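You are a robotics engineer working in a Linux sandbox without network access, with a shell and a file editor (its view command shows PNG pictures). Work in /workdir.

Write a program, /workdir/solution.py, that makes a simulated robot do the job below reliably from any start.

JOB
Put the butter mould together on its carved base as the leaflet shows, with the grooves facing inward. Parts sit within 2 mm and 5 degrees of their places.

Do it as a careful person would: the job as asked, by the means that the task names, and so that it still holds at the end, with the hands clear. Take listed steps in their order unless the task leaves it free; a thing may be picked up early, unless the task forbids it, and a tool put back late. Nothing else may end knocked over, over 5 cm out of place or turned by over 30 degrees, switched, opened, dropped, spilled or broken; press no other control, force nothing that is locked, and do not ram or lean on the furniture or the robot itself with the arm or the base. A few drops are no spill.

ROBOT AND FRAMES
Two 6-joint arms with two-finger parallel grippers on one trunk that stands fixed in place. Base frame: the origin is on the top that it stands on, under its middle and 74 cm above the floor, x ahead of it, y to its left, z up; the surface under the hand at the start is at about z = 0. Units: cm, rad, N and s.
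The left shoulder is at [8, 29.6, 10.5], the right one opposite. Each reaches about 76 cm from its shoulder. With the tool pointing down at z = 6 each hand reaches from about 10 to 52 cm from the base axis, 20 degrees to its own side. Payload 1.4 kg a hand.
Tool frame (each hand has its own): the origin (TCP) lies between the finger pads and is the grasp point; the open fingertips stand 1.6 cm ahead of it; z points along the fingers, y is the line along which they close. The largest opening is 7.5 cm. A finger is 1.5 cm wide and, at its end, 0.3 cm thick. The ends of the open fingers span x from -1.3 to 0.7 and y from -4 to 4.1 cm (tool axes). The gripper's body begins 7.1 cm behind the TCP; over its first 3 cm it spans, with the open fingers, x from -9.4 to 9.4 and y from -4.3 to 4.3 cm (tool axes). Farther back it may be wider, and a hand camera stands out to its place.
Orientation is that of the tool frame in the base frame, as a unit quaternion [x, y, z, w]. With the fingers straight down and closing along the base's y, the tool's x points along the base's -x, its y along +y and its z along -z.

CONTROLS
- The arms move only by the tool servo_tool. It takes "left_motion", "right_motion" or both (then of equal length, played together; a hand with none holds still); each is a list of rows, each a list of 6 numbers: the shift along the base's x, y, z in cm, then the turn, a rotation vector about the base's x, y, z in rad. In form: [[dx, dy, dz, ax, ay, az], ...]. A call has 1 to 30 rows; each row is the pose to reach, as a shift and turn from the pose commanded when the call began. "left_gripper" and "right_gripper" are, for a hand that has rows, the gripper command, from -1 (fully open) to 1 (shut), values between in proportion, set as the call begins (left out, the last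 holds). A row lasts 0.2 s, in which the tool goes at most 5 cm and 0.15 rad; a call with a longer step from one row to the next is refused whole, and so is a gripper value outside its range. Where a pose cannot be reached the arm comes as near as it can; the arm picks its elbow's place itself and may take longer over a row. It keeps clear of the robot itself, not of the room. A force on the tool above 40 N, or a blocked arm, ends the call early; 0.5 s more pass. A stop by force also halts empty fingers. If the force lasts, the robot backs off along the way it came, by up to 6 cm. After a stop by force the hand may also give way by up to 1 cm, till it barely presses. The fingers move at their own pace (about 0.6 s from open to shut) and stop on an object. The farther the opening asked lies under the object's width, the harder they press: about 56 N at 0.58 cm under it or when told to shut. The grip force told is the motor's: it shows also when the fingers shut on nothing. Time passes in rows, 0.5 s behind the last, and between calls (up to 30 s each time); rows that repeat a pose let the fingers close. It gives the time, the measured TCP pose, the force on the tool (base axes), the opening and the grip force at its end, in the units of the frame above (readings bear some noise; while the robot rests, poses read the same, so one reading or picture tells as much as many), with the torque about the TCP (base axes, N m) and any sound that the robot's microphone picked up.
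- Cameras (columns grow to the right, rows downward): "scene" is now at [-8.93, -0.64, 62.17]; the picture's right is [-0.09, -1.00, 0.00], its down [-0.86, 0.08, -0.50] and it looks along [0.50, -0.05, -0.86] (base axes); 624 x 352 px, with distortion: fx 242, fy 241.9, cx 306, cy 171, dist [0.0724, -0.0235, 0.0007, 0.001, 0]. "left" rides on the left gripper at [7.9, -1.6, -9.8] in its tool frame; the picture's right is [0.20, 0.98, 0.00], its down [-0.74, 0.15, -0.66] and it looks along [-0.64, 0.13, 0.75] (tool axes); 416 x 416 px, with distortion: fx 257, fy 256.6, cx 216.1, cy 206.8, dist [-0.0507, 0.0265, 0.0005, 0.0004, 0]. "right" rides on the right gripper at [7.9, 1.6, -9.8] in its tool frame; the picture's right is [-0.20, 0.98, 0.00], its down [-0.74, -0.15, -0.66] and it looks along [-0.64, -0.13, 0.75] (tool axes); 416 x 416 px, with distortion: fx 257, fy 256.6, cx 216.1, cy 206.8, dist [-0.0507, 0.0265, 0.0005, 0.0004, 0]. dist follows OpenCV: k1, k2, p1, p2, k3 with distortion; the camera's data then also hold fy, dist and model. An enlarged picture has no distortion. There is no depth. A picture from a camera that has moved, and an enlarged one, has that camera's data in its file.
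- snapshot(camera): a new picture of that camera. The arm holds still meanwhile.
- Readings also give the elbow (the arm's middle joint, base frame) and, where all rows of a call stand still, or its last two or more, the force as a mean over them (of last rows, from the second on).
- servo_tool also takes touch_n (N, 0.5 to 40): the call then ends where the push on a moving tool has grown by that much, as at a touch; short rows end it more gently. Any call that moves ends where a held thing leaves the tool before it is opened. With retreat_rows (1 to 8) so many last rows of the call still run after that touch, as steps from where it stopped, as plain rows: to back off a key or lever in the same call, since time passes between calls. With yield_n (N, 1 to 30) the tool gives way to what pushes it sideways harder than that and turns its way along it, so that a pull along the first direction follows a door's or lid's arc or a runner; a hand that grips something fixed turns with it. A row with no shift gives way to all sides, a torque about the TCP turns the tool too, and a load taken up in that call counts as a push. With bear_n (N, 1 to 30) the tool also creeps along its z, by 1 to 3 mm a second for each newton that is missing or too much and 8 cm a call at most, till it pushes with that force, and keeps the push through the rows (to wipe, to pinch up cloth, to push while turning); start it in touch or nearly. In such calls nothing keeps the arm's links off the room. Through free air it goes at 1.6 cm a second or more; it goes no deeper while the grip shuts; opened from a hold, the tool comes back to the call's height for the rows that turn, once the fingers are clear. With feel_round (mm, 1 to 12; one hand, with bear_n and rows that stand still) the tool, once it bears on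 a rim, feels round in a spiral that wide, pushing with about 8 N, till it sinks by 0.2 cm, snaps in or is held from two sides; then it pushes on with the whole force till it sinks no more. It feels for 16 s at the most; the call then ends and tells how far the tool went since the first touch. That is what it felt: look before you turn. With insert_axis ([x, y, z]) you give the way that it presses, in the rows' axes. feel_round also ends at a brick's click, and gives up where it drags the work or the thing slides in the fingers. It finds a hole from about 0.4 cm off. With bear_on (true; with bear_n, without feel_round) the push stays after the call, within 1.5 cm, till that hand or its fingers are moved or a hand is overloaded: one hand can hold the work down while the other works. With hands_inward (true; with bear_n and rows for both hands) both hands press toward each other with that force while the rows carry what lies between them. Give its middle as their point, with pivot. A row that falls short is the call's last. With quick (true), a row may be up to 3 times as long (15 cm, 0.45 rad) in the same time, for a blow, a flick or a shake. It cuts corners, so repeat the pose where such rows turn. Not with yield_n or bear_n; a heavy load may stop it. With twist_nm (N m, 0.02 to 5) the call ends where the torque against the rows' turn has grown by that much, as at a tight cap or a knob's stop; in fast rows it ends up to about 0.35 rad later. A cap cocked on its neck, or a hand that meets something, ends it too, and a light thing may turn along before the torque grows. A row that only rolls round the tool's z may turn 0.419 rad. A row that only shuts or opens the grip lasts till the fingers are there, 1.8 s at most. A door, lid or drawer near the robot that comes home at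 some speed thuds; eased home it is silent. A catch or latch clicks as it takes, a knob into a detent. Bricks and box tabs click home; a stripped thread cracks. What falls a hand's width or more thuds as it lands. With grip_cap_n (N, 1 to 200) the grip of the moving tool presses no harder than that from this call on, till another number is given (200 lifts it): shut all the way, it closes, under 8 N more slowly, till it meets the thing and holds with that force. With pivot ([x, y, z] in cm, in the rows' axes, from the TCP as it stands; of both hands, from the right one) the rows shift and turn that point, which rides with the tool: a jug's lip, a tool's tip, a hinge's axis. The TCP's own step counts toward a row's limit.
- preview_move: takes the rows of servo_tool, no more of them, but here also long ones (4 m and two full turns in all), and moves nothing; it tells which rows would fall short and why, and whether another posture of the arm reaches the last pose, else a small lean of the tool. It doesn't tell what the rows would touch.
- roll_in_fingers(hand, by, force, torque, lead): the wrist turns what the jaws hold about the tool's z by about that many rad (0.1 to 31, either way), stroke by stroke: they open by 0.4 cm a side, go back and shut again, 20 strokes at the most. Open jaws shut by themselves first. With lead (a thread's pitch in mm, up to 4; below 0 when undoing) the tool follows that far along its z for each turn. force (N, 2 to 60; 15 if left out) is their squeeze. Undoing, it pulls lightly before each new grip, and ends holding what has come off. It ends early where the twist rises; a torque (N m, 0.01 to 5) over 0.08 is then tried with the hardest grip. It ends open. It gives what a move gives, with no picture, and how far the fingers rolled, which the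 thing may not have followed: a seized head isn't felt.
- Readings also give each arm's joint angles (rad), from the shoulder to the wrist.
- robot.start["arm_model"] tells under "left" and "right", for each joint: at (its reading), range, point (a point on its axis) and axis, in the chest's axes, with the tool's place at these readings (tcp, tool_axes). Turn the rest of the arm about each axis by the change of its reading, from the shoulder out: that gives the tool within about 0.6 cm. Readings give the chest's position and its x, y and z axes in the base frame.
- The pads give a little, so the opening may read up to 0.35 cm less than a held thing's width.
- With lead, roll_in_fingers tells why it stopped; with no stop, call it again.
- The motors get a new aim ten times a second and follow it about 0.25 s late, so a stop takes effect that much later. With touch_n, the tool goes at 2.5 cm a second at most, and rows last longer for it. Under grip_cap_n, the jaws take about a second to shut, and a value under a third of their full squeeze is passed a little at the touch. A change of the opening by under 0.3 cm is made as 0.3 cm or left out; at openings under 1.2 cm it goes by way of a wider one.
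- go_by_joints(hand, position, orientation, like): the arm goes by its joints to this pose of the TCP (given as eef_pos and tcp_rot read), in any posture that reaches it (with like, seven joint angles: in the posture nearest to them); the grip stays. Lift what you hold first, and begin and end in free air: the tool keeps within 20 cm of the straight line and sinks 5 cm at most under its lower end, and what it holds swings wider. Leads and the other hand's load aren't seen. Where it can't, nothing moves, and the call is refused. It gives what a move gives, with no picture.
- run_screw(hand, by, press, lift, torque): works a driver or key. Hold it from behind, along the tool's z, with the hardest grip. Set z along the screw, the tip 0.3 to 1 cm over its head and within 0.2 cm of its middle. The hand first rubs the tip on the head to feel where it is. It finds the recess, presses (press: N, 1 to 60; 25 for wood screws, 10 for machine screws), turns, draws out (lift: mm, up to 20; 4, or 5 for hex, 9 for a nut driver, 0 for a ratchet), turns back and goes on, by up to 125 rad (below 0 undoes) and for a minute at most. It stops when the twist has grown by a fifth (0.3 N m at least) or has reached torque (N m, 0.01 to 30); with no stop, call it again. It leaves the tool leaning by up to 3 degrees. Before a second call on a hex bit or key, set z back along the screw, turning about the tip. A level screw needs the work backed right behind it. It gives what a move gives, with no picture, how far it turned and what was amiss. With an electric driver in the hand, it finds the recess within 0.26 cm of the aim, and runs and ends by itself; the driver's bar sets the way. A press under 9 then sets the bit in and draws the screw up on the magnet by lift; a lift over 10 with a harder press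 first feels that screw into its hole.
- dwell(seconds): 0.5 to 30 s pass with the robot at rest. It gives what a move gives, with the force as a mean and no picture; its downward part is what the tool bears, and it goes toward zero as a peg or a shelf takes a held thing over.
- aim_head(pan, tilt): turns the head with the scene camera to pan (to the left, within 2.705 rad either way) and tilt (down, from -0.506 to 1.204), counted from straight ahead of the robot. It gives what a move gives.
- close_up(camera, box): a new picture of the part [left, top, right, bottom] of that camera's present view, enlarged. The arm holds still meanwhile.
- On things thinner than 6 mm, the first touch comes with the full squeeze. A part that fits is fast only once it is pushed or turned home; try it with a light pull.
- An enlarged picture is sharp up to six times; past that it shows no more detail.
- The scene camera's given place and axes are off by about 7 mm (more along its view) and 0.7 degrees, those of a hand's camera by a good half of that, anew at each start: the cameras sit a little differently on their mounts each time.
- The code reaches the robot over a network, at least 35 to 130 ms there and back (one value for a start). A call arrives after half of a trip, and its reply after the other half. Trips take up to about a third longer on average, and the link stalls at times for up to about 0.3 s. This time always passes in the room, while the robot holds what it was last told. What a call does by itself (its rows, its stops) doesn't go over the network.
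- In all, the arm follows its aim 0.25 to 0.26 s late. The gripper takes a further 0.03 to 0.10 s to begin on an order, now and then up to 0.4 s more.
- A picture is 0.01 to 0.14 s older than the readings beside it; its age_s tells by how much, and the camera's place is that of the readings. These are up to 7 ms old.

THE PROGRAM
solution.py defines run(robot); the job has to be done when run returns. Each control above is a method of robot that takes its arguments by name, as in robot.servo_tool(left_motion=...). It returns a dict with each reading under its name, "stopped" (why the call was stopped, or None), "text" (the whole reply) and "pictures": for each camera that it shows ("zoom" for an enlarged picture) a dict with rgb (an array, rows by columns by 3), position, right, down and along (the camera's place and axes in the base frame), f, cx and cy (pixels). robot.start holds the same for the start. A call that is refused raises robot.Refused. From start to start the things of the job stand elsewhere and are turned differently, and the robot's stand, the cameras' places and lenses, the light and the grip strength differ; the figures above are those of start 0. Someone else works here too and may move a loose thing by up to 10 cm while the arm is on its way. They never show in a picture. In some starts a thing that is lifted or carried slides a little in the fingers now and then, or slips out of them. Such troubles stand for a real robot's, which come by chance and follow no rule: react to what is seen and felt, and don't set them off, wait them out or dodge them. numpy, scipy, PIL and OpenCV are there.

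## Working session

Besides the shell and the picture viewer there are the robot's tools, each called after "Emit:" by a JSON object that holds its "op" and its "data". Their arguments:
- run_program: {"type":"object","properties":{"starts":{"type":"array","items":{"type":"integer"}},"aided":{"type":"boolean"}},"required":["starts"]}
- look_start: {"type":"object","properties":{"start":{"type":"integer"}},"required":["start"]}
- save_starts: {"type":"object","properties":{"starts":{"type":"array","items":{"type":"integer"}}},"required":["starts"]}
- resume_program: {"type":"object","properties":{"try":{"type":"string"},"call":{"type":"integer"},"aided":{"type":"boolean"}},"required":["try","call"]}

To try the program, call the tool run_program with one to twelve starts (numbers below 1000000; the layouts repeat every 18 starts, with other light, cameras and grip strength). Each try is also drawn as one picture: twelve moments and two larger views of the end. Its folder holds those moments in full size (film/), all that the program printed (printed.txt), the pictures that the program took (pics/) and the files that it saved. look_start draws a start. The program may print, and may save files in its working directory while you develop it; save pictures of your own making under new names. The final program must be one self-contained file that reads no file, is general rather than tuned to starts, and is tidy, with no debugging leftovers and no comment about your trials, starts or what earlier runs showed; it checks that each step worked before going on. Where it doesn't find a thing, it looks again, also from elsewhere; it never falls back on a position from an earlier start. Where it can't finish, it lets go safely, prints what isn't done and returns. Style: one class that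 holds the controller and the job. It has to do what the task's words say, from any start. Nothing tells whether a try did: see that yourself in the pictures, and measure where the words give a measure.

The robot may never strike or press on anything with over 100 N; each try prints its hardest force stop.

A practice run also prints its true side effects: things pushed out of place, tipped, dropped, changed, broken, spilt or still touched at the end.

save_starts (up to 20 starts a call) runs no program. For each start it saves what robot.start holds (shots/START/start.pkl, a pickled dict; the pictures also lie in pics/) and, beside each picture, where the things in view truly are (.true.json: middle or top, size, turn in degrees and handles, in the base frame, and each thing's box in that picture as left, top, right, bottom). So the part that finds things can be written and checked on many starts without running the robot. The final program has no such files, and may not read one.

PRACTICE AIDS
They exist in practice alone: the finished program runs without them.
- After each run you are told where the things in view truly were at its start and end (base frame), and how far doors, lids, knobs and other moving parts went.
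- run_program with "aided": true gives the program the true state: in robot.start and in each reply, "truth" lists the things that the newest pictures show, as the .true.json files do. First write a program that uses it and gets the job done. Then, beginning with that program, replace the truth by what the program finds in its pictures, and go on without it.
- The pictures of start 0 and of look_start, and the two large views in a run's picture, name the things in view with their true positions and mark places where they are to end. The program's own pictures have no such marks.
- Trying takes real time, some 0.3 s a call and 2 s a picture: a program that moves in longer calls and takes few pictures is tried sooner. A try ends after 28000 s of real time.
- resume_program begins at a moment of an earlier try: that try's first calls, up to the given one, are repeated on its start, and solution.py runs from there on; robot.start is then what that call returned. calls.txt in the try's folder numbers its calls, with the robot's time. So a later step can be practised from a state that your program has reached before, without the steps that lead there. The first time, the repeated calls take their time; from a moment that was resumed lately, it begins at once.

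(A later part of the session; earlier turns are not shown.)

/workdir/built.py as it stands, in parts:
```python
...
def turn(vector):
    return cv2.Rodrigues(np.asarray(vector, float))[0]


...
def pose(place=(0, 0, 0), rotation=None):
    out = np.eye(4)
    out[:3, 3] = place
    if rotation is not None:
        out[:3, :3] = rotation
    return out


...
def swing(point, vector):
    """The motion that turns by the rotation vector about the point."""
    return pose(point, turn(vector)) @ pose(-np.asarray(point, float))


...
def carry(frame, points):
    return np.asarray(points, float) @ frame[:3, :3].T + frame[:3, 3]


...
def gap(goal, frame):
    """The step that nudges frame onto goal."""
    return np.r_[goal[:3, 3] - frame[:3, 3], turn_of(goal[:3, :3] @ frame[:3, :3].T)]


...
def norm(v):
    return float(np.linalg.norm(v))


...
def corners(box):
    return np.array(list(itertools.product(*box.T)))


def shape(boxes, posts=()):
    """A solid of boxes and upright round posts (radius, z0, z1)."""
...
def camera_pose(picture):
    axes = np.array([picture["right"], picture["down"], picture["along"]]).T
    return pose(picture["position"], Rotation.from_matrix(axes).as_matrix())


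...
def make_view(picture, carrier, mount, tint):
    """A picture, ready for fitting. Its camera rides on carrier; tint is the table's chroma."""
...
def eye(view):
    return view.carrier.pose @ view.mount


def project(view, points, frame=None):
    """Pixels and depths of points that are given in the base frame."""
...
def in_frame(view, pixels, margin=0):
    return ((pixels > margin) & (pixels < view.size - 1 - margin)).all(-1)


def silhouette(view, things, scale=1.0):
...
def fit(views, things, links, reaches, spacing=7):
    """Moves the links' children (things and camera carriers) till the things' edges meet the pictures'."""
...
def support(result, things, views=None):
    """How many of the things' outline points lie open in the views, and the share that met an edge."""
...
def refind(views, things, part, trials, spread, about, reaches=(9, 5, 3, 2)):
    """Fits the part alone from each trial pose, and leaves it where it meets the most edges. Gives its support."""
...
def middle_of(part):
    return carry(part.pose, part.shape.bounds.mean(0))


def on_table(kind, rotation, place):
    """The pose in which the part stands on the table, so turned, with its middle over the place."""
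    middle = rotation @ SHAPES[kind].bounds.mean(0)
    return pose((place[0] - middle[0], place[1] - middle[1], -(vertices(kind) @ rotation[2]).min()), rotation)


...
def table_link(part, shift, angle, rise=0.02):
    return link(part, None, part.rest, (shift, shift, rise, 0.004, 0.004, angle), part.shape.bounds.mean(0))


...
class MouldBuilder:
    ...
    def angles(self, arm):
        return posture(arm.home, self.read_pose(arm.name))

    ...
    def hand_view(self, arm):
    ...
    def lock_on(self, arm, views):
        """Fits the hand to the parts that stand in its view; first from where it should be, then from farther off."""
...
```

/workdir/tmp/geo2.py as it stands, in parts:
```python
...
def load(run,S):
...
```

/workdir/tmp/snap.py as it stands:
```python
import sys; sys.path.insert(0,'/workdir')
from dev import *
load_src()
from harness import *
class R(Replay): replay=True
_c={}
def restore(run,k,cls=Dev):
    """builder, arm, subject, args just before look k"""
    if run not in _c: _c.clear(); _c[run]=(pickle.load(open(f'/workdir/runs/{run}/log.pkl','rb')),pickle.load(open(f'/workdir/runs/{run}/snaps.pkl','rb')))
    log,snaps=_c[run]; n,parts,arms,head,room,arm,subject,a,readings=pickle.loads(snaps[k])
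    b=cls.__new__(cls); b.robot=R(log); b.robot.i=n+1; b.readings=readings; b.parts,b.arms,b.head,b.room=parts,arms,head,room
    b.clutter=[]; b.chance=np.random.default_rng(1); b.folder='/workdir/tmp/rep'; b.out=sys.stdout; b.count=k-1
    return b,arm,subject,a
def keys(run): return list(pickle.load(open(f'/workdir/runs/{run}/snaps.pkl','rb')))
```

```bash
cd /workdir && cat > tmp/d_ties.py <<'E'
"""collects the take-looks at loose ties together with the last scene close-up that shows the tie"""
exec(open('/workdir/tmp/snap.py').read())
import io,glob
data=[]
for path in sorted(glob.glob('/workdir/runs/02[123]_start*')):
    run=path.split('/')[-1]
    for k in keys(run):
        b,arm,subject,a=restore(run,k)
        if subject.kind!='tie' or subject.on_base or arm.load is not None: continue
        log=_c[run][0]; n=b.robot.i
        zoom=None
        for j in range(n-1,0,-1):
            if log[j][0]=='close_up':
                v=make_view(log[j][2]['pictures']['zoom'],b.head,camera_pose(log[j][2]['pictures']['zoom']),b.head.tint)
                px=project(v,carry(subject.pose,corners(subject.shape.bounds)))[0]
                if in_frame(v,px,2).all(): zoom=j; break
        data.append((run,k,n,zoom,middle_of(subject),subject.pose[2,:3].round(1)))
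pickle.dump(data,open('/workdir/tmp/ties.pkl','wb'))
print(len(data))
for d in data:
    if d[0].startswith('023'): print(d[0][-3:],*d[1:])
E
python3 tmp/d_ties.py | awk 'NR==1 || 1' | cut -c1-80 | paste - - | head -70
```

```text
317	126 36 219 160 [ 49.54 -22.68   1.3 ] [-0. -0.  1.]
126 37 222 160 [ 49.32 -22.66   1.3 ] [-0.  0.  1.]	126 38 244 237 [ 43.7  -18.76   1.3 ] [-0.  0.  1.]
126 39 254 247 [ 43.72 -18.51   1.3 ] [-0. -0.  1.]	126 40 257 247 [ 44.38 -18.81   1.3 ] [ 0. -0.  1.]
126 41 268 261 [ 43.53 -18.73   1.3 ] [-0.  0.  1.]	126 42 271 261 [ 43.95 -18.86   1.3 ] [ 0. -0.  1.]
126 44 282 275 [ 43.55 -18.52   1.3 ] [-0. -0.  1.]	126 45 287 275 [ 44.2  -18.81   1.3 ] [ 0. -0.  1.]
126 47 298 291 [ 43.57 -18.54   1.3 ] [-0. -0.  1.]	126 48 301 291 [ 44.37 -18.25   1.3 ] [ 0. -0.  1.]
126 49 312 305 [ 43.39 -18.6    1.3 ] [-0. -0.  1.]	126 50 316 305 [ 43.82 -18.93   1.3 ] [ 0. -0.  1.]
126 51 332 325 [ 43.24 -18.74   1.3 ] [-0.  0.  1.]	126 52 335 325 [ 43.85 -18.96   1.3 ] [0. 0. 1.]
126 53 347 340 [ 43.11 -18.65   1.3 ] [-0. -0.  1.]	126 54 350 340 [ 43.24 -18.96   1.3 ] [ 0. -0.  1.]
126 56 361 354 [ 43.12 -18.66   1.3 ] [-0. -0.  1.]	126 57 371 364 [ 42.94 -18.57   1.3 ] [-0.  0.  1.]
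126 58 374 364 [ 43.56 -18.91   1.3 ] [0. 0. 1.]	126 61 391 384 [ 42.85 -18.93   1.3 ] [-0.  0.  1.]
126 63 394 384 [ 43.53 -18.85   1.3 ] [0. 0. 1.]	126 72 428 386 [ 61.97 -18.83   1.3 ] [ 0. -0.  1.]
126 73 431 386 [ 61.91 -18.91   1.3 ] [ 0. -0.  1.]	127 41 244 133 [31.4   2.31  1.3 ] [-0. -0.  1.]
127 42 247 133 [31.32  2.28  1.3 ] [-0. -0.  1.]	127 43 272 266 [44.47 10.08  1.3 ] [-0.  0.  1.]
127 44 275 266 [44.48 10.03  1.3 ] [ 0. -0.  1.]	127 50 307 265 [31.21  4.41  0.55] [-1.  0. -0.]
127 52 310 265 [31.31  4.58  0.55] [-1. -0. -0.]	127 56 328 265 [29.11 -9.99  4.85] [ 0. -1.  0.]
127 57 336 265 [ 29.18 -10.06   4.85] [-0. -1.  0.]	127 58 339 265 [ 29.14 -10.08   4.85] [ 0. -1.  0.]
128 48 300 192 [ 47.85 -28.61   1.3 ] [-0. -0.  1.]	128 49 303 192 [ 47.81 -28.67   1.3 ] [-0. -0.  1.]
128 50 324 320 [ 56.   -41.02   1.3 ] [-0. -0.  1.]	128 51 327 320 [ 56.05 -40.98   1.3 ] [ 0. -0.  1.]
128 57 359 355 [ 41.32 -30.16   0.55] [-1.  0. -0.]	128 58 362 355 [ 41.39 -30.15   0.55] [-1.  0.  0.]
128 62 378 320 [ 58.19 -37.58   4.85] [0. 1. 0.]	128 64 385 320 [ 58.36 -37.6    4.85] [-0.  1.  0.]
128 66 395 391 [ 58.33 -37.61   4.85] [0. 1. 0.]	128 68 405 401 [ 58.29 -37.59   4.85] [0. 1. 0.]
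128 70 415 411 [ 58.28 -37.57   4.85] [0. 1. 0.]	128 71 418 411 [ 58.27 -37.58   4.85] [ 0.  1. -0.]
129 46 269 162 [ 64.72 -34.89   1.3 ] [0. 0. 1.]	129 47 272 162 [ 64.58 -34.9    1.3 ] [-0.  0.  1.]
129 48 293 289 [ 74.5  -29.13   1.3 ] [-0. -0.  1.]	129 49 296 289 [ 74.57 -29.14   1.3 ] [ 0. -0.  1.]
129 52 315 289 [ 40.02 -38.54   1.3 ] [0. 0. 1.]	129 53 321 289 [ 40.02 -38.38   1.3 ] [-0.  0.  1.]
129 54 324 289 [ 40.09 -38.44   1.3 ] [ 0. -0.  1.]	129 60 357 289 [ 63.98 -33.6    0.55] [-1. -0.  0.]
129 61 361 289 [ 63.99 -33.67   0.55] [-1. -0.  0.]	129 62 378 374 [ 67.32 -36.35   0.55] [-1. -0. -0.]
129 63 381 374 [ 67.33 -36.28   0.55] [-1. -0. -0.]	129 66 399 371 [ 29.88 -33.55   4.85] [ 0. -1.  0.]
129 67 407 371 [ 30.02 -33.48   4.85] [-0. -1.  0.]	129 68 410 371 [ 30.04 -33.41   4.85] [-0. -1.  0.]
129 71 427 374 [ 44.74 -50.23   1.3 ] [0. 0. 1.]	129 72 432 374 [ 44.63 -50.18   1.3 ] [0. 0. 1.]
129 73 435 374 [ 44.52 -50.05   1.3 ] [0. 0. 1.]	130 45 291 286 [ 40.17 -11.83   1.3 ] [ 0. -0.  1.]
130 46 294 275 [ 40.17 -11.8    1.3 ] [ 0. -0.  1.]	130 47 315 311 [ 65.04 -26.64   1.3 ] [-0. -0.  1.]
130 48 318 311 [ 65.14 -26.58   1.3 ] [-0.  0.  1.]	130 54 351 345 [ 37.26 -17.31   1.3 ] [-0. -0.  1.]
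130 55 354 345 [ 36.86 -17.18   1.3 ] [0. 0. 1.]	130 60 370 328 [ 40.56 -46.16   1.3 ] [0. 0. 1.]
130 61 376 328 [ 40.53 -45.74   1.3 ] [0. 0. 1.]	130 62 379 328 [ 40.56 -45.72   1.3 ] [-0.  0.  1.]
135 38 247 141 [ 25.2  -10.87   1.3 ] [ 0. -0.  1.]	135 39 250 141 [ 25.15 -10.72   1.3 ] [ 0. -0.  1.]
135 40 272 267 [ 57.07 -34.23   1.3 ] [-0.  0.  1.]	135 41 275 267 [ 57.03 -34.24   1.3 ] [ 0. -0.  1.]
135 47 305 265 [22.59 -7.87  1.3 ] [-0. -0.  1.]	135 48 308 265 [22.86 -8.26  1.3 ] [ 0. -0.  1.]
135 49 325 319 [22.7  -7.84  1.3 ] [-0. -0.  1.]	135 50 329 319 [22.91 -8.22  1.3 ] [-0. -0.  1.]
135 51 341 335 [ 25.67 -12.85   1.3 ] [-0. -0.  1.]	135 52 352 346 [ 25.67 -12.86   1.3 ] [-0. -0.  1.]
135 53 356 344 [ 26.   -13.14   1.3 ] [-0. -0.  1.]	135 54 368 362 [ 25.68 -12.88   1.3 ] [-0. -0.  1.]
135 55 379 373 [ 25.68 -12.87   1.3 ] [-0. -0.  1.]	135 56 382 371 [ 26.28 -13.07   1.3 ] [0. 0. 1.]
135 57 394 388 [ 25.52 -12.74   1.3 ] [-0. -0.  1.]	135 58 398 386 [ 25.82 -13.06   1.3 ] [ 0. -0.  1.]
135 59 410 404 [ 25.53 -12.75   1.3 ] [-0. -0.  1.]	135 60 413 404 [ 25.77 -12.72   1.3 ] [-0. -0.  1.]
135 61 430 424 [ 25.53 -12.73   1.3 ] [-0. -0.  1.]	135 62 441 435 [ 25.53 -12.74   1.3 ] [-0. -0.  1.]
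135 63 444 433 [ 26.23 -12.91   1.3 ] [0. 0. 1.]	135 64 461 455 [ 25.41 -12.61   1.3 ] [-0. -0.  1.]
135 65 472 465 [ 25.41 -12.61   1.3 ] [-0. -0.  1.]	135 66 483 477 [ 25.41 -12.61   1.3 ] [-0. -0.  1.]
135 67 486 477 [ 25.59 -12.57   1.3 ] [-0.  0.  1.]	135 69 503 497 [ 25.39 -12.61   1.3 ] [-0. -0.  1.]
135 70 506 495 [ 25.86 -12.87   1.3 ] [ 0. -0.  1.]	135 71 523 517 [ 25.35 -12.55   1.3 ] [-0. -0.  1.]
135 72 534 528 [ 25.35 -12.56   1.3 ] [-0. -0.  1.]	135 73 537 528 [ 25.58 -12.56   1.3 ] [0. 0. 1.]
135 74 554 548 [ 25.35 -12.53   1.3 ] [-0. -0.  1.]	135 75 565 559 [ 25.35 -12.53   1.3 ] [-0. -0.  1.]
135 76 569 557 [ 25.65 -12.94   1.3 ] [ 0. -0.  1.]	135 78 587 581 [ 25.31 -12.51   1.3 ] [-0. -0.  1.]
135 79 590 579 [ 25.42 -12.61   1.3 ] [ 0. -0.  1.]	135 82 608 600 [ 25.23 -12.55   1.3 ] [-0. -0.  1.]
135 83 619 611 [ 25.23 -12.55   1.3 ] [-0. -0.  1.]	135 84 622 611 [ 25.9  -12.73   1.3 ] [0. 0. 1.]
136 43 273 256 [45.06 -7.47  1.3 ] [-0. -0.  1.]	136 44 276 256 [45.07 -7.44  1.3 ] [ 0. -0.  1.]
136 45 300 295 [ 56.14 -15.     1.3 ] [-0. -0.  1.]	136 46 303 295 [ 56.17 -15.09   1.3 ] [-0.  0.  1.]
136 52 334 330 [45.11 -8.95  1.3 ] [-0. -0. -1.]	136 53 337 330 [45.   -8.94  1.3 ] [-0.  0. -1.]
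136 56 356 314 [ 34.59 -42.56   4.85] [ 0. -1.  0.]	136 57 368 361 [ 39.78 -38.64   1.3 ] [-0. -0. -1.]
136 58 371 361 [ 39.73 -38.69   1.3 ] [-0.  0. -1.]	136 61 389 361 [ 28.59 -36.01   4.85] [0. 1. 0.]
136 62 401 394 [ 33.61 -32.11   1.3 ] [-0. -0. -1.]	136 63 404 394 [ 33.62 -32.1    1.3 ] [-0.  0. -1.]
136 66 422 314 [ 45.09 -44.11   4.85] [0. 1. 0.]	136 67 428 314 [ 44.98 -44.17   4.85] [ 0.  1. -0.]
136 68 431 314 [ 45.06 -44.42   4.85] [-0.  1. -0.]	136 69 449 444 [ 44.8  -44.43   4.85] [-0.  1. -0.]
136 70 452 444 [ 44.96 -44.3    4.85] [-0.  1.  0.]	136 75 482 468 [ 40.06 -41.34   4.85] [0. 1. 0.]
136 76 488 468 [ 39.96 -41.39   4.85] [ 0.  1. -0.]	136 77 491 468 [ 40.16 -41.29   4.85] [-0.  1.  0.]
137 33 204 151 [ 44.05 -40.13   1.3 ] [ 0. -0.  1.]	137 34 207 151 [ 44.03 -40.21   1.3 ] [-0.  0.  1.]
137 35 227 223 [ 65.55 -36.37   1.3 ] [-0. -0.  1.]	137 36 230 223 [ 65.51 -36.32   1.3 ] [-0. -0.  1.]
137 42 260 256 [ 42.92 -32.85   0.55] [-1.  0. -0.]	137 43 263 256 [ 43.   -32.82   0.55] [-1. -0.  0.]
137 46 281 256 [ 26.21 -18.83   4.85] [ 0. -1.  0.]	137 47 288 256 [ 26.34 -18.79   4.85] [-0. -1.  0.]
137 48 292 256 [ 26.38 -18.77   4.85] [-0. -1.  0.]	139 37 221 168 [37.38 -2.66  1.3 ] [-0.  0.  1.]
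```

```bash
cd /workdir && python3 - <<'E'
import pickle
for d in pickle.load(open('tmp/ties.pkl','rb')):
    if d[0][-3:] in('139','142') and d[0].startswith('023'): print(d[0][-3:],d[1:4],d[4].round(1),d[5],end=' | ')
E
cat > tmp/v_ties.py <<'E'
exec(open('/workdir/tmp/snap.py').read())
data={(d[0],d[1]):d for d in pickle.load(open('/workdir/tmp/ties.pkl','rb'))}
tiles=[]
def crop(v,part,size=260):
    px=project(v,carry(part.pose,corners(part.shape.bounds)))[0]; c=(px.min(0)+px.max(0))/2; h=max((px.max(0)-px.min(0)).max()*.75,30)
    M=np.array([[size/2/h,0,size/2-c[0]*size/2/h],[0,size/2/h,size/2-c[1]*size/2/h]])
    return cv2.warpAffine(v.rgb,M,(size,size),flags=cv2.INTER_CUBIC)
for s in sys.argv[1:]:
    st,k=s.split('/'); run=[r for r,_ in data if r.endswith(st) ][-1]; d=data[run,int(k)]
    b,arm,subject,a=restore(run,int(k)); log=_c[run][0]; p=log[d[3]][2]['pictures']['zoom']
    z=make_view(p,b.head,camera_pose(p),b.head.tint); h=b.hand_view(arm)
    t=np.hstack([crop(z,subject),crop(h,subject)]); cv2.putText(t,s,(3,15),0,.5,(255,255,255),1); tiles.append(t)
while len(tiles)%3: tiles.append(tiles[0]*0)
cv2.imwrite('/workdir/tmp/a.png',np.vstack([np.hstack(tiles[i:i+3]) for i in range(0,len(tiles),3)])[...,::-1])
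E
```

```text
139 (37, 221, 168) [37.4 -2.7  1.3] [-0.  0.  1.] | 139 (38, 226, 168) [37.3 -2.8  1.3] [-0. -0.  1.] | 139 (39, 249, 244) [29.6 -2.2  1.3] [-0. -0.  1.] | 139 (40, 252, 244) [29.9 -2.8  1.3] [ 0. -0.  1.] | 139 (41, 271, 265) [29.5 -2.5  1.3] [-0.  0.  1.] | 139 (42, 274, 265) [29.9 -2.6  1.3] [ 0. -0.  1.] | 139 (44, 287, 282) [29.5 -2.5  1.3] [-0.  0.  1.] | 139 (45, 290, 282) [29.9 -2.8  1.3] [ 0. -0.  1.] | 139 (46, 308, 304) [ 56.7 -19.    1.3] [-0.  0.  1.] | 139 (47, 313, 304) [ 56.8 -19.1   1.3] [ 0. -0.  1.] | 139 (48, 330, 325) [29.6 -2.2  1.3] [-0. -0.  1.] | 139 (49, 333, 325) [30.1 -2.5  1.3] [ 0. -0.  1.] | 139 (50, 351, 346) [29.5 -2.2  1.3] [-0. -0.  1.] | 139 (52, 354, 346) [30.1 -2.4  1.3] [0. 0. 1.] | 139 (53, 372, 368) [29.5 -2.2  1.3] [-0. -0.  1.] | 139 (54, 375, 368) [29.9 -2.1  1.3] [0. 0. 1.] | 139 (55, 393, 389) [29.5 -2.2  1.3] [-0. -0.  1.] | 139 (56, 397, 389) [30.  -2.5  1.3] [0. 0. 1.] | 139 (58, 408, 404) [29.3 -2.1  1.3] [-0. -0.  1.] | 139 (59, 411, 404) [29.5 -2.6  1.3] [0. 0. 1.] | 139 (60, 437, 433) [29.3 -2.1  1.3] [-0. -0.  1.] | 139 (61, 440, 433) [29.7 -2.4  1.3] [ 0. -0.  1.] | 139 (62, 452, 447) [29.3 -2.1  1.3] [-0. -0.  1.] | 139 (63, 455, 447) [29.6 -2.4  1.3] [ 0. -0.  1.] | 139 (64, 471, 467) [29.4 -2.2  1.3] [-0.  0.  1.] | 139 (65, 474, 467) [29.6 -2.4  1.3] [0. 0. 1.] | 139 (66, 490, 486) [29.4 -2.1  1.3] [-0.  0.  1.] | 139 (67, 493, 486) [29.3 -2.3  1.3] [0. 0. 1.] | 139 (68, 509, 504) [29.4 -2.1  1.3] [-0.  0.  1.] | 139 (69, 512, 504) [30.3 -2.3  1.3] [ 0. -0.  1.] | 139 (70, 529, 525) [29.3 -2.1  1.3] [-0.  0.  1.] | 139 (71, 532, 525) [29.6 -2.4  1.3] [0. 0. 1.] | 139 (72, 549, 544) [29.3 -2.1  1.3] [-0.  0.  1.] | 139 (73, 552, 544) [30.2 -2.6  1.3] [ 0. -0.  1.] | 139 (75, 569, 564) [29.3 -2.2  1.3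] [-0.  0.  1.] | 139 (76, 572, 564) [29.7 -2.3  1.3] [0. 0. 1.] | 139 (77, 587, 583) [29.2 -2.2  1.3] [-0.  0.  1.] | 139 (78, 590, 583) [29.3 -2.3  1.3] [ 0. -0.  1.] | 139 (79, 605, 600) [29.2 -2.2  1.3] [-0.  0.  1.] | 139 (80, 608, 600) [29.6 -2.5  1.3] [ 0. -0.  1.] | 142 (42, 247, 163) [12.6  0.2  1.3] [0. 0. 1.] | 142 (43, 250, 163) [12.5  0.1  1.3] [-0. -0.  1.] | 142 (44, 271, 267) [24.1 28.3  1.3] [-0.  0.  1.] | 142 (45, 274, 267) [24.2 28.4  1.3] [0. 0. 1.] | 142 (51, 305, 266) [19.8 -5.1  0.6] [-1. -0.  0.] | 142 (52, 308, 266) [19.8 -5.   0.6] [-1. -0. -0.] | 142 (54, 319, 314) [ 9.2 -7.5  1.3] [-0.  0.  1.] | 142 (55, 322, 314) [ 9.3 -7.8  1.3] [-0. -0.  1.] | 142 (62, 356, 343) [49.5 39.2  1.3] [0. 0. 1.] | 142 (65, 361, 343) [49.4 39.2  1.3] [-0. -0.  1.] | 142 (66, 364, 343) [49.3 39.2  1.3] [ 0. -0.  1.] | 
```

```bash
cd /workdir && python3 tmp/v_ties.py 126/36 126/38 126/40 127/50 128/57 129/60 130/54 135/47 135/51 135/53 136/52 136/57 137/42 139/39 139/40 142/51 142/54 142/55
```

```text
(no output)
```

View /workdir/tmp/a.png

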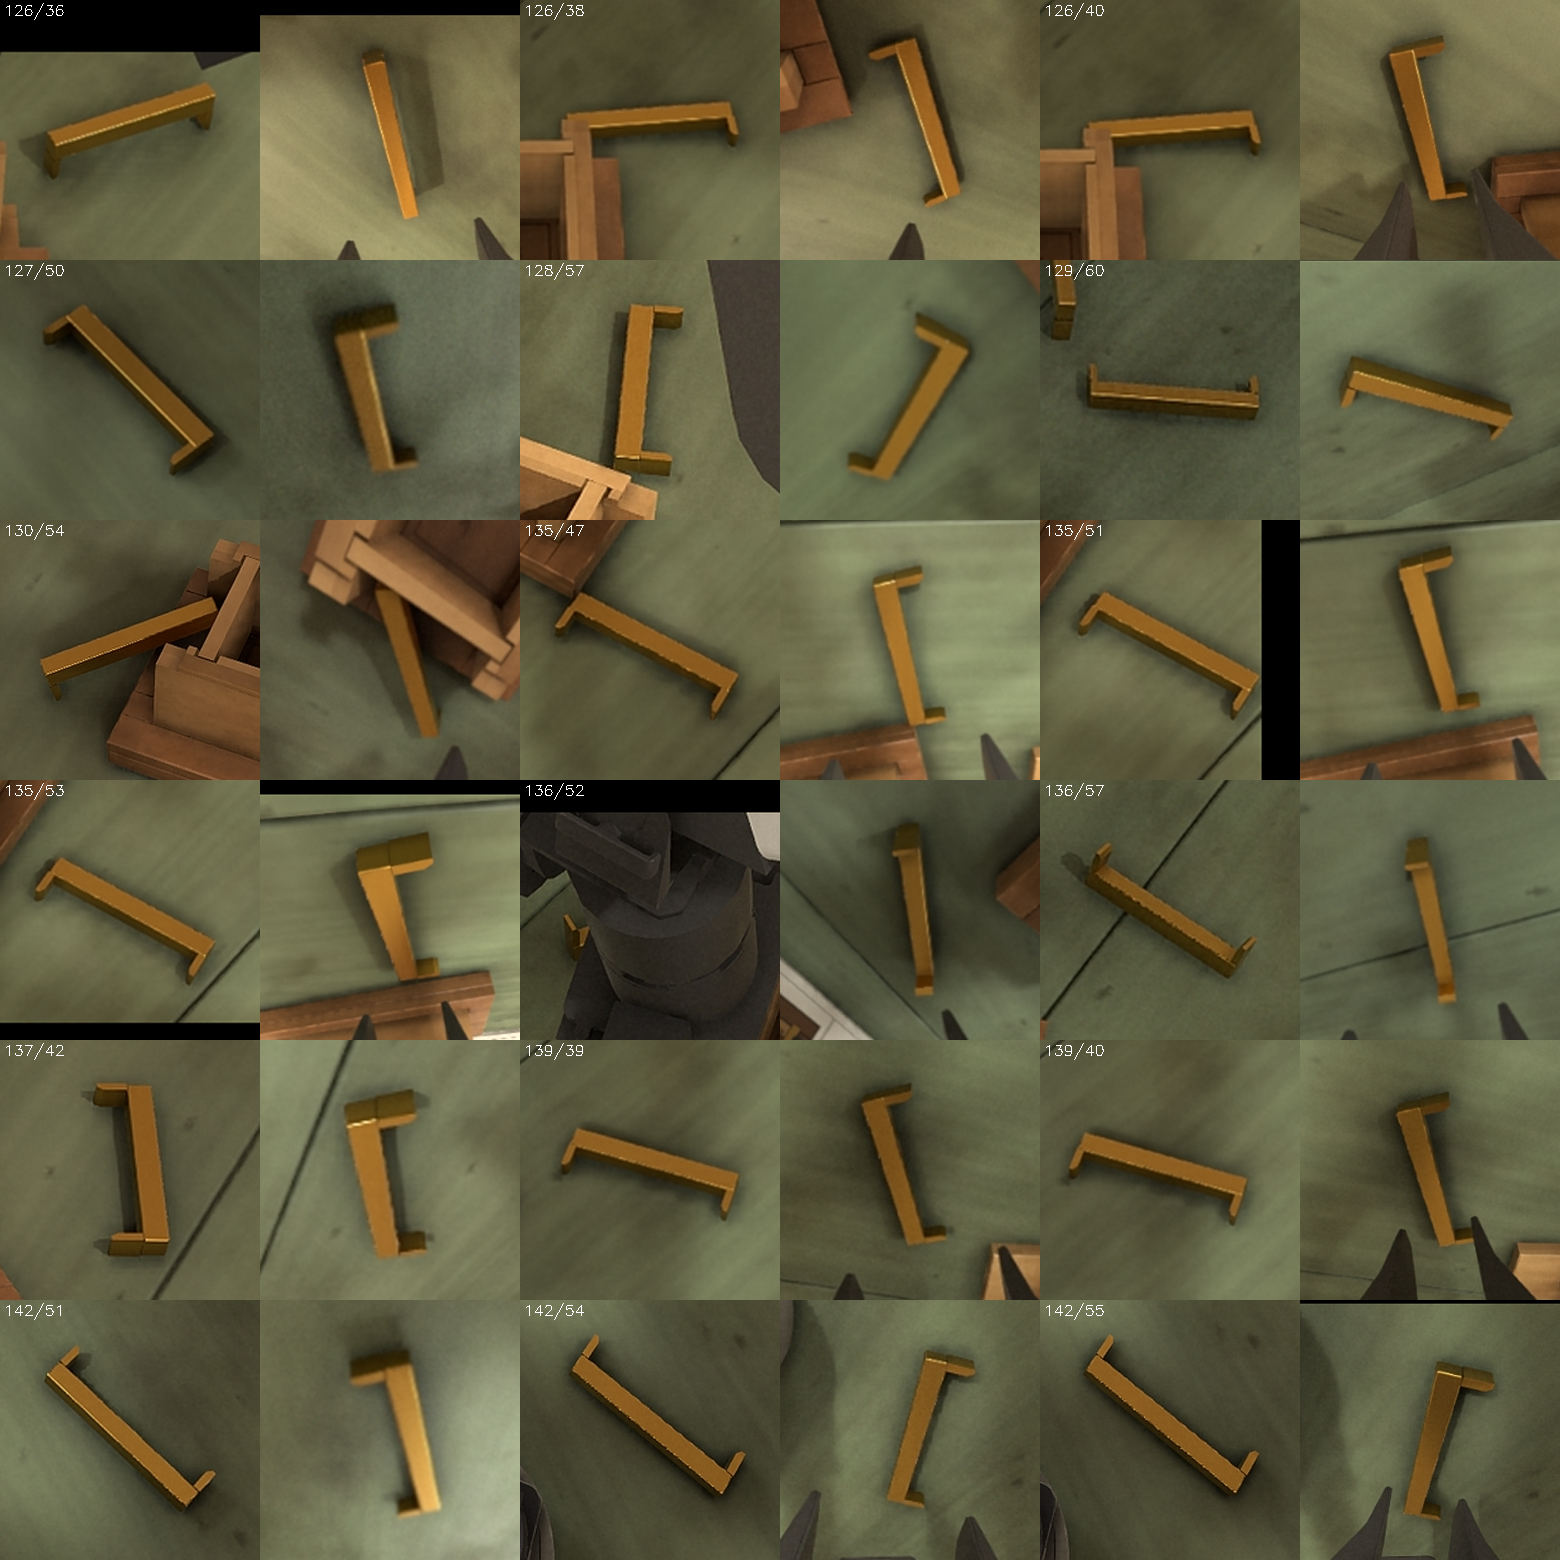

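```bash
cd /workdir && cat > tmp/t_roll.py <<'E'
exec(open('/workdir/tmp/snap.py').read())
import io
data=pickle.load(open('/workdir/tmp/ties.pkl','rb'))
BAR=np.array([0,0,2.075])
def rolls(part,origin):
    out=[]
    bar=carry(part.pose,BAR)
    for a in range(4):
        R=part.rest[:3,:3]@turn(Y*a*np.pi/2); f=on_table('tie',R,(0,0)); h=carry(f,BAR)
        spot_=origin+(bar-origin)*(h[2]-origin[2])/(bar[2]-origin[2])
        out.append(pose(spot_-h)@f)
    return out
def blots(view,part,others):
    own=silhouette(view,[part]); k=np.ones((3,3)); depth=project(view,middle_of(part))[1]; scale=view.focal[0]/depth
    near=cv2.dilate(own,np.ones((int(4*scale)|1,)*2))>0
    free=near&~view.grey&(cv2.dilate(silhouette(view,others),np.ones((7,7)))==0)
    extra=(view.wood*free*(cv2.dilate(own,k)==0)).sum()/scale**2
    lack=((1-view.wood)*free*(cv2.erode(own,k)>0)).sum()/scale**2
    return extra,lack
def name(R): 
    return 'up' if R[2,2]>.9 else 'inv' if R[2,2]<-.9 else 'lie'
if __name__=='__main__':
  seen=set()
  for run,k,n,z,m,up in data:
    if abs(up[1])>.5 or z is None or (run,z,round(m[0]/5)) in seen or not any(run.endswith(x) for x in sys.argv[1:]): continue
    seen.add((run,z,round(m[0]/5)))
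    b,arm,part,a=restore(run,k); log=_c[run][0]; p=log[z][2]['pictures']['zoom']
    v=make_view(p,b.head,camera_pose(p),b.head.tint); others=[q for q in b.parts if q is not part]
    txt=f'{run[-3:]}/{k:3d} '
    for f in rolls(part,eye(v)[:3,3]):
        part.pose=part.rest=f
        r=fit([v],b.parts,[table_link(part,1,.2,.6)],(8,5,3,2),4); s,sh=support(r,[part]); e,l=blots(v,part,others)
        txt+=f'| {name(f):3s} {s:3d} {sh:.2f} {e:4.1f} {l:4.1f} z{gap(part.pose,f)[2]:+.1f} '
    print(txt)
E
python3 tmp/t_roll.py 023_start126 023_start127 023_start128 023_start129 023_start130 023_start135 023_start136 023_start137 023_start139 023_start142 | awk '{k=substr($1,1,3); c[k]++; if (c[k]<=6) print}'
```

```text
126/ 36 | up   97 0.96  0.0  0.3 z+0.1 | lie 103 0.79  1.2  1.7 z+0.2 | inv  99 0.81  1.3  1.4 z+0.1 | lie  96 0.83  1.6  1.3 z+0.1 
126/ 38 | up   71 0.94  0.2  0.3 z-0.2 | lie  71 0.92  0.9  0.8 z+0.0 | inv  74 0.89  0.8  1.0 z+0.2 | lie  67 0.99  0.3  0.1 z+0.1 
126/ 39 | up   74 0.94  0.6  0.5 z-0.3 | lie  70 0.90  0.8  0.9 z+0.0 | inv  76 0.88  0.7  1.1 z+0.2 | lie  68 0.99  0.1  0.0 z-0.1 
126/ 41 | up   71 0.94  0.6  0.5 z-0.4 | lie  70 0.90  0.7  0.9 z-0.0 | inv  76 0.90  0.6  1.1 z-0.1 | lie  67 0.99  0.2  0.1 z+0.1 
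126/ 44 | up   74 0.94  0.6  0.4 z-0.5 | lie  70 0.90  0.8  0.9 z+0.0 | inv  76 0.88  0.7  1.1 z+0.2 | lie  68 0.99  0.1  0.1 z-0.0 
126/ 47 | up   74 0.94  0.6  0.5 z-0.5 | lie  71 0.92  0.8  0.9 z-0.2 | inv  76 0.88  0.7  1.1 z+0.2 | lie  68 0.99  0.1  0.0 z-0.1 
127/ 41 | up  109 0.83 14.8  0.0 z-0.2 | lie 115 0.82 15.6  0.6 z+0.1 | inv 114 0.79 14.4  0.4 z-0.1 | lie 119 0.79 14.3  0.6 z+0.1 
127/ 43 | up   98 0.96  0.0  0.2 z-0.1 | lie  99 0.84  0.9  1.3 z+0.4 | inv  96 0.82  0.9  1.1 z+0.2 | lie 104 0.83  0.7  1.4 z+0.3 
127/ 50 | lie 109 0.91  0.1  0.1 z-0.2 | inv 112 0.62  2.1  1.3 z+0.1 | lie 111 0.75  2.0  1.7 z-0.4 | up  102 0.75  1.7  1.3 z+0.0 
128/ 48 | up   76 1.00  0.0  0.0 z+0.2 | lie  87 0.70  1.4  2.8 z+0.1 | inv  72 0.89  1.7  0.7 z+0.0 | lie  87 0.77  1.5  2.7 z+0.1 
128/ 50 | up   76 0.98  0.0  0.2 z-0.2 | lie  75 0.94  0.9  0.8 z+0.1 | inv  75 0.92  0.9  1.1 z+0.1 | lie  75 0.94  0.2  0.3 z+0.1 
128/ 57 | lie 106 0.97  0.5  0.1 z-0.1 | inv 100 0.78  3.0  1.2 z+0.5 | lie  94 0.72  3.2  1.6 z-0.1 | up   82 0.88  2.9  0.0 z-0.1 
129/ 46 | up   57 0.86 17.7  0.2 z-0.3 | lie  56 0.81 15.3  2.4 z+0.1 | inv  57 0.77 10.5  1.9 z-0.0 | lie  56 0.82 15.1  2.1 z+0.1 
129/ 48 | up   41 0.76  0.0  0.5 z+0.0 | lie  40 0.41  1.1  3.0 z+0.2 | inv  38 0.59  1.5  1.7 z+0.0 | lie  41 0.48  1.3  3.1 z+0.1 
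129/ 52 | up   84 0.00  0.0 14.5 z+0.0 | lie  81 0.00  0.0 14.6 z+0.0 | inv  86 0.00  0.0 14.3 z+0.0 | lie  85 0.00  0.0 14.3 z+0.0 
129/ 60 | lie  70 0.97  0.8  0.3 z-0.1 | inv  71 0.96  0.9  0.6 z+0.1 | lie  69 0.87  0.7  1.0 z+0.0 | up   73 0.90  0.7  1.3 z-0.2 
129/ 62 | lie  62 0.89  0.0  0.1 z-0.2 | inv  60 0.76  1.3  1.5 z-0.0 | lie  60 0.83  1.9  2.2 z-0.2 | up   62 0.69  1.6  2.3 z-0.0 
129/ 71 | up   63 0.00  0.0 13.4 z+0.0 | lie  64 0.00  0.0 14.0 z+0.0 | inv  61 0.00  0.0 13.2 z+0.0 | lie  68 0.00  0.0 14.0 z+0.0 
130/ 45 | up   94 0.99  0.0  0.3 z-0.1 | lie  98 0.98  0.0  0.4 z+0.1 | inv  97 0.92  0.4  0.6 z+0.0 | lie  96 0.93  0.4  0.8 z+0.1 
130/ 46 | up   99 0.99  0.1  0.2 z-0.4 | lie 110 0.91  0.2  0.5 z-0.0 | inv  96 0.94  0.7  0.4 z+0.1 | lie 101 0.93  0.7  0.5 z+0.5 
130/ 47 | up   59 0.90  0.0  0.5 z-0.0 | lie  58 0.78  1.4  2.3 z-0.2 | inv  57 0.72  1.5  1.9 z-0.0 | lie  56 0.82  1.5  2.6 z-0.1 
130/ 54 | up  101 0.93  0.1  0.2 z+0.0 | lie  96 0.86  0.1  0.4 z+0.1 | inv  91 0.82  0.4  0.4 z-0.0 | lie  91 0.87  0.5  0.6 z+0.2 
130/ 60 | up    0 0.00  0.0  0.4 z+0.0 | lie   0 0.00  0.0  0.5 z+0.0 | inv   0 0.00  0.0  0.3 z+0.0 | lie   0 0.00  0.0  0.3 z+0.0 
135/ 38 | up   94 0.96  0.1  0.4 z+0.0 | lie  99 0.84  0.5  1.4 z+0.3 | inv  95 0.80  0.5  0.7 z+0.0 | lie  97 0.86  0.8  1.2 z+0.2 
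135/ 40 | up   44 0.79  0.0  0.5 z-0.1 | lie  54 0.46  1.2  3.0 z+0.3 | inv  48 0.51  1.7  2.0 z+0.2 | lie  52 0.55  1.2  3.1 z+0.3 
135/ 47 | up   90 0.96  0.6  0.0 z-0.1 | lie  97 0.81  1.6  0.4 z+0.3 | inv  96 0.87  1.5  0.2 z+0.2 | lie  97 0.96  0.1  0.0 z-0.2 
135/ 49 | up   92 0.97  0.5  0.0 z-0.1 | lie  96 0.90  1.6  0.4 z-0.1 | inv  96 0.84  1.5  0.2 z+0.2 | lie  97 0.97  0.0  0.0 z-0.1 
135/ 51 | up   90 0.92  0.2  0.2 z+0.0 | lie  87 0.93  1.3  0.7 z-0.2 | inv  90 0.83  1.1  0.7 z+0.3 | lie  98 0.98  0.1  0.1 z-0.0 
135/ 52 | up   91 0.93  0.2  0.2 z+0.1 | lie  87 0.93  1.3  0.6 z-0.2 | inv  90 0.84  1.1  0.7 z+0.4 | lie  98 0.98  0.1  0.1 z-0.0 
136/ 43 | up   85 0.97  0.0  0.2 z-0.1 | lie  92 0.81  0.6  1.3 z+0.0 | inv  90 0.80  1.0  1.3 z+0.1 | lie  93 0.80  1.0  1.7 z+0.0 
136/ 45 | up   82 1.00  0.1  0.2 z+0.1 | lie  81 0.97  1.1  0.5 z+0.6 | inv  81 0.95  1.1  0.7 z+0.6 | lie  80 0.96  0.5  0.0 z+0.3 
136/ 52 | inv  21 0.88  0.0  0.7 z+0.0 | lie  17 0.53  0.3  1.0 z-0.0 | up   14 0.60  0.5  1.2 z+0.0 | lie  12 0.59  0.5  0.8 z-0.0 
136/ 57 | inv  86 0.99  0.0  0.1 z-0.1 | lie  85 0.89  0.9  1.0 z-0.1 | up   87 0.90  0.9  1.4 z-0.3 | lie  81 0.91  0.3  0.7 z+0.0 
136/ 62 | inv  82 0.98  0.0  0.1 z-0.1 | lie  79 0.90  0.8  0.5 z+0.1 | up   77 0.93  0.8  0.8 z-0.2 | lie  81 0.92  0.2  0.4 z+0.0 
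137/ 33 | up   53 1.00  0.0  0.3 z-0.1 | lie  56 0.80  1.2  1.8 z-0.0 | inv  54 0.90  0.9  0.2 z-0.3 | lie  63 0.72  1.2  3.0 z-0.0 
137/ 35 | up   60 1.00  0.1  0.1 z+0.0 | lie  61 0.79  1.6  3.2 z-0.0 | inv  56 0.84  1.9  1.5 z-0.0 | lie  63 0.72  1.6  3.0 z-0.0 
137/ 42 | lie 103 0.92  0.0  0.3 z+0.1 | inv  79 0.65  2.7  1.6 z+0.1 | lie 103 0.66  2.9  3.0 z+0.0 | up   75 0.85  2.7  1.8 z-0.8 
139/ 37 | up   92 0.94  0.0  0.2 z-0.3 | lie 101 0.76  0.9  1.8 z+0.1 | inv  93 0.78  1.1  1.3 z+0.2 | lie  99 0.78  0.9  1.7 z+0.2 
139/ 39 | up   89 0.92  0.2  0.2 z-0.1 | lie  88 0.87  1.7  0.9 z-0.4 | inv  87 0.82  1.2  0.8 z+0.3 | lie  94 0.95  0.5  0.2 z-0.3 
139/ 41 | up   90 0.92  0.2  0.2 z-0.1 | lie  89 0.87  1.6  0.8 z-0.4 | inv  89 0.79  1.1  0.8 z+0.3 | lie  95 0.96  0.3  0.1 z-0.3 
139/ 44 | up   92 0.90  0.3  0.2 z+0.1 | lie  89 0.87  1.6  0.8 z-0.4 | inv  89 0.81  1.2  0.8 z+0.3 | lie  96 0.95  0.4  0.2 z-0.3 
139/ 46 | up   82 1.00  0.0  0.1 z-0.1 | lie  81 0.97  0.6  0.5 z+0.5 | inv  81 0.93  0.6  0.6 z+0.3 | lie  81 1.00  0.0  0.1 z+0.2 
139/ 48 | up   89 0.94  0.3  0.3 z+0.1 | lie  87 0.88  1.3  0.8 z-0.4 | inv  89 0.81  1.2  0.8 z+0.4 | lie  93 0.97  0.1  0.1 z-0.3 
142/ 42 | up  118 1.00  0.0  0.3 z-0.3 | lie 135 0.88  0.2  1.1 z+0.8 | inv 125 0.87  0.2  0.4 z+0.1 | lie 137 0.89  0.0  1.0 z+0.8 
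142/ 43 | up  118 1.00  0.0  0.3 z-0.3 | lie 135 0.88  0.2  1.1 z+0.8 | inv 125 0.87  0.2  0.4 z+0.1 | lie 137 0.89  0.0  1.0 z+0.8 
142/ 44 | up   85 0.99  0.0  0.4 z-0.4 | lie  96 0.79  0.6  1.9 z+0.3 | inv  88 0.81  0.9  1.5 z+0.1 | lie  96 0.79  0.8  2.0 z-0.1 
142/ 51 | lie 126 0.95  0.1  0.1 z-0.3 | inv 120 0.85  0.8  0.2 z+0.0 | lie 127 0.81  1.5  1.0 z-0.3 | up  113 0.87  1.5  0.8 z+0.0 
142/ 54 | up  130 0.85  1.7  0.6 z-0.0 | lie 121 0.94  0.3  0.1 z-0.2 | inv 102 0.84  1.1  0.0 z-0.5 | lie 125 0.79  1.8  1.2 z-0.3 
142/ 62 | up   79 0.00  0.0 14.3 z+0.0 | lie  76 0.00  0.0 14.3 z+0.0 | inv  78 0.00  0.0 14.1 z+0.0 | lie  75 0.00  0.0 14.0 z+0.0 
```

```bash
cd /workdir && cat > tmp/t_roll2.py <<'E'
exec(open('/workdir/tmp/t_roll.py').read().split("if __name__")[0])
class Q(Dev):
    def note(s,*a): pass
out=[]
for run,k,n,z,m,up in data:
    if abs(up[1])>.5 or int(run[-3:])%2!=int(sys.argv[1]): continue
    b,arm,part,a=restore(run,k,Q)
    moved = min(norm(b.angles(arm) - arm.looked_from), 1.0)
    arm.doubt = arm.doubt + np.diag(np.repeat([0.03 + 0.1 * moved, 0.0005, 0.002 + 0.005 * moved], [3, 3, 6]) ** 2)
    views=[b.hand_view(arm)]; r=b.lock_on(arm,views); others=[q for q in b.parts if q is not part]
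    p0=part.pose; row=[]
    for a in range(4):
        f=p0@swing(BAR,Y*a*np.pi/2); part.pose=f; e0,l0=blots(views[0],part,others)
        s,sh=refind(views,b.parts,part,[f],(.4,.4,.4,.03,.03,.03),BAR); e,l=blots(views[0],part,others)
        row.append((name(f),s,sh,e,l,e0,l0))
    out.append((run,k,r is not None,row))
pickle.dump(out,open(f'/workdir/tmp/roll{sys.argv[1]}.pkl','wb'))
E
(python3 tmp/t_roll2.py 0 & python3 tmp/t_roll2.py 1; wait); cat > tmp/c_roll.py <<'E'
import pickle,numpy as np,sys
out=sorted(pickle.load(open('/workdir/tmp/roll0.pkl','rb'))+pickle.load(open('/workdir/tmp/roll1.pkl','rb')))
c={}; norm=[]
for run,k,ok,row in out:
    m=np.array([r[3]+r[4] for r in row]); m0=np.array([r[5]+r[6] for r in row])
    if not run.startswith('023'): norm.append((m[0]-m[1:].min(),m0[0]-m0[1:].min(),m[0],run[-3:],k))
    if m[0]-m[1:].min()>0.1 or not ok:
        c[run]=c.get(run,0)+1
        if c[run]<=7: print(run[:3],run[-3:],k,int(ok),' '.join(f'|{r[0]:3s} {r[1]:3d} {r[2]:.2f} {r[3]+r[4]:4.1f} ({r[5]+r[6]:4.1f})' for r in row))
print(c,len(norm)); print([tuple(np.round(n[:3],1))+n[3:] for n in sorted(norm)[-8:]])
E
python3 tmp/c_roll.py | sed 's/np.float64//g'
```

```text
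023 126 38 1 |up   53 0.65  3.6 ( 6.1) |lie  69 0.50  5.1 ( 7.0) |inv  66 0.33  5.4 ( 5.9) |lie  60 0.74  1.1 ( 5.3)
023 126 39 1 |up   82 0.67  2.8 ( 2.7) |lie  98 0.55  4.9 ( 5.2) |inv  99 0.60  3.7 ( 4.4) |lie  95 0.80  1.9 ( 4.4)
023 126 40 1 |up   77 0.31  3.2 ( 3.7) |lie 100 0.44  5.4 ( 6.5) |inv  92 0.54  3.7 ( 4.8) |lie  98 0.66  0.8 ( 5.5)
023 126 41 1 |up   88 0.68  3.2 ( 3.2) |lie  99 0.61  6.1 ( 7.2) |inv  97 0.58  6.5 ( 6.7) |lie 101 0.88  1.1 ( 7.2)
023 126 44 1 |up   84 0.69  2.6 ( 2.8) |lie  98 0.54  4.8 ( 5.4) |inv  96 0.56  3.6 ( 4.4) |lie  96 0.77  1.8 ( 4.6)
023 126 47 1 |up   58 0.57  4.9 ( 5.1) |lie  67 0.44  5.9 ( 6.2) |inv  66 0.21  7.1 ( 5.0) |lie  65 0.64  0.8 ( 4.9)
023 126 48 1 |up   73 0.51  4.9 ( 5.0) |lie  95 0.53  6.4 ( 6.4) |inv 113 0.53  4.5 ( 4.4) |lie  92 0.65  5.1 ( 5.5)
023 135 47 1 |up   76 0.90  3.3 ( 3.0) |lie  74 0.67  3.7 ( 3.7) |inv  84 0.79  2.4 ( 2.4) |lie  70 1.00  0.5 ( 1.5)
023 135 48 1 |up   73 0.55  4.4 ( 4.3) |lie  97 0.47  5.0 ( 5.1) |inv  94 0.59  3.2 ( 3.5) |lie  90 1.00  0.4 ( 2.2)
023 135 49 1 |up   52 0.69  4.4 ( 3.4) |lie  56 0.57  4.7 ( 5.5) |inv  67 0.68  2.7 ( 3.7) |lie  64 1.00  0.2 ( 4.2)
023 135 50 1 |up   67 0.07 19.7 (19.6) |lie  77 0.10 19.1 (19.1) |inv  80 0.11 18.6 (18.6) |lie  81 0.02 21.8 (21.9)
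023 135 51 1 |up   59 0.37  3.1 ( 3.0) |lie  70 0.24  6.0 ( 6.2) |inv  68 0.32  4.4 ( 4.1) |lie  75 0.95  0.4 ( 4.5)
023 135 52 1 |up   48 0.52  3.0 ( 3.3) |lie  58 0.33  5.7 ( 5.9) |inv  56 0.42  2.9 ( 4.0) |lie  64 0.93  0.2 ( 4.0)
023 135 54 1 |up   60 0.46  3.1 ( 3.0) |lie  71 0.33  5.9 ( 6.2) |inv  70 0.45  3.1 ( 4.0) |lie  70 0.76  0.7 ( 4.6)
023 139 39 1 |up   50 0.57  3.4 ( 3.4) |lie  64 0.45  5.5 ( 4.9) |inv  58 0.28  4.7 ( 3.3) |lie  64 0.67  0.7 ( 2.2)
023 139 40 1 |up   72 0.55  4.0 ( 4.0) |lie  91 0.38  5.3 ( 5.5) |inv  83 0.42  4.0 ( 3.8) |lie  88 0.65  0.9 ( 2.4)
023 139 42 1 |up   74 0.45  5.3 ( 4.9) |lie  89 0.21  9.4 (10.3) |inv  78 0.25  7.4 ( 7.6) |lie  87 0.64  2.2 ( 9.9)
023 139 44 1 |up   53 0.62  3.8 ( 3.8) |lie  63 0.49  5.4 ( 5.1) |inv  59 0.32  4.4 ( 3.4) |lie  64 0.71  0.7 ( 2.6)
023 139 45 1 |up   72 0.56  3.9 ( 4.0) |lie  92 0.34  5.2 ( 5.5) |inv  84 0.39  3.7 ( 3.7) |lie  83 0.83  0.6 ( 2.4)
023 139 48 1 |up   82 0.86  3.2 ( 3.0) |lie  91 0.66  4.7 ( 4.8) |inv  68 0.69  3.1 ( 3.0) |lie  95 0.84  1.5 ( 2.3)
023 139 49 1 |up   90 0.83  3.2 ( 3.1) |lie 115 0.59  4.9 ( 4.9) |inv 110 0.64  3.1 ( 3.1) |lie  93 0.74  1.6 ( 2.3)
023 142 52 0 |lie  81 0.00  6.4 ( 6.4) |inv  72 0.00  3.7 ( 3.7) |lie  80 0.00  2.7 ( 2.7) |up   66 0.00  5.9 ( 5.9)
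023 142 54 1 |up   56 0.81  3.5 ( 3.6) |lie  64 0.97  0.7 ( 1.0) |inv  63 0.63  3.1 ( 3.1) |lie  68 0.62  4.9 ( 5.1)
023 142 55 1 |up   77 0.82  4.2 ( 4.2) |lie  97 0.89  0.8 ( 0.8) |inv  92 0.56  3.6 ( 3.6) |lie  92 0.59  5.5 ( 5.7)
023 142 62 1 |up   75 0.67  4.2 ( 4.7) |lie 103 0.89  0.2 ( 1.9) |inv  95 0.39  4.0 ( 4.6) |lie 102 0.41  6.1 ( 6.0)
023 142 65 1 |up   80 0.75  4.1 ( 4.7) |lie  90 0.87  0.6 ( 1.8) |inv  90 0.60  3.9 ( 4.2) |lie  92 0.61  5.5 ( 5.7)
023 142 66 1 |up   73 0.78  4.3 ( 4.5) |lie  96 0.95  0.4 ( 1.6) |inv  90 0.52  3.8 ( 4.0) |lie  93 0.53  5.9 ( 6.1)
{'023_start126': 15, '023_start135': 29, '023_start139': 31, '023_start142': 6} 123
[((-0.4), (-0.9), (0.3), '123', 42), ((-0.4), (-0.9), (0.1), '108', 29), ((-0.3), (-0.3), (0.4), '112', 29), ((-0.3), (-1.1), (0.2), '101', 29), ((-0.2), (-1.0), (0.1), '119', 29), ((-0.1), (-0.6), (1.2), '114', 31), ((-0.0), (-0.5), (0.4), '110', 36), ((-0.0), (-0.2), (1.4), '114', 57)]
```

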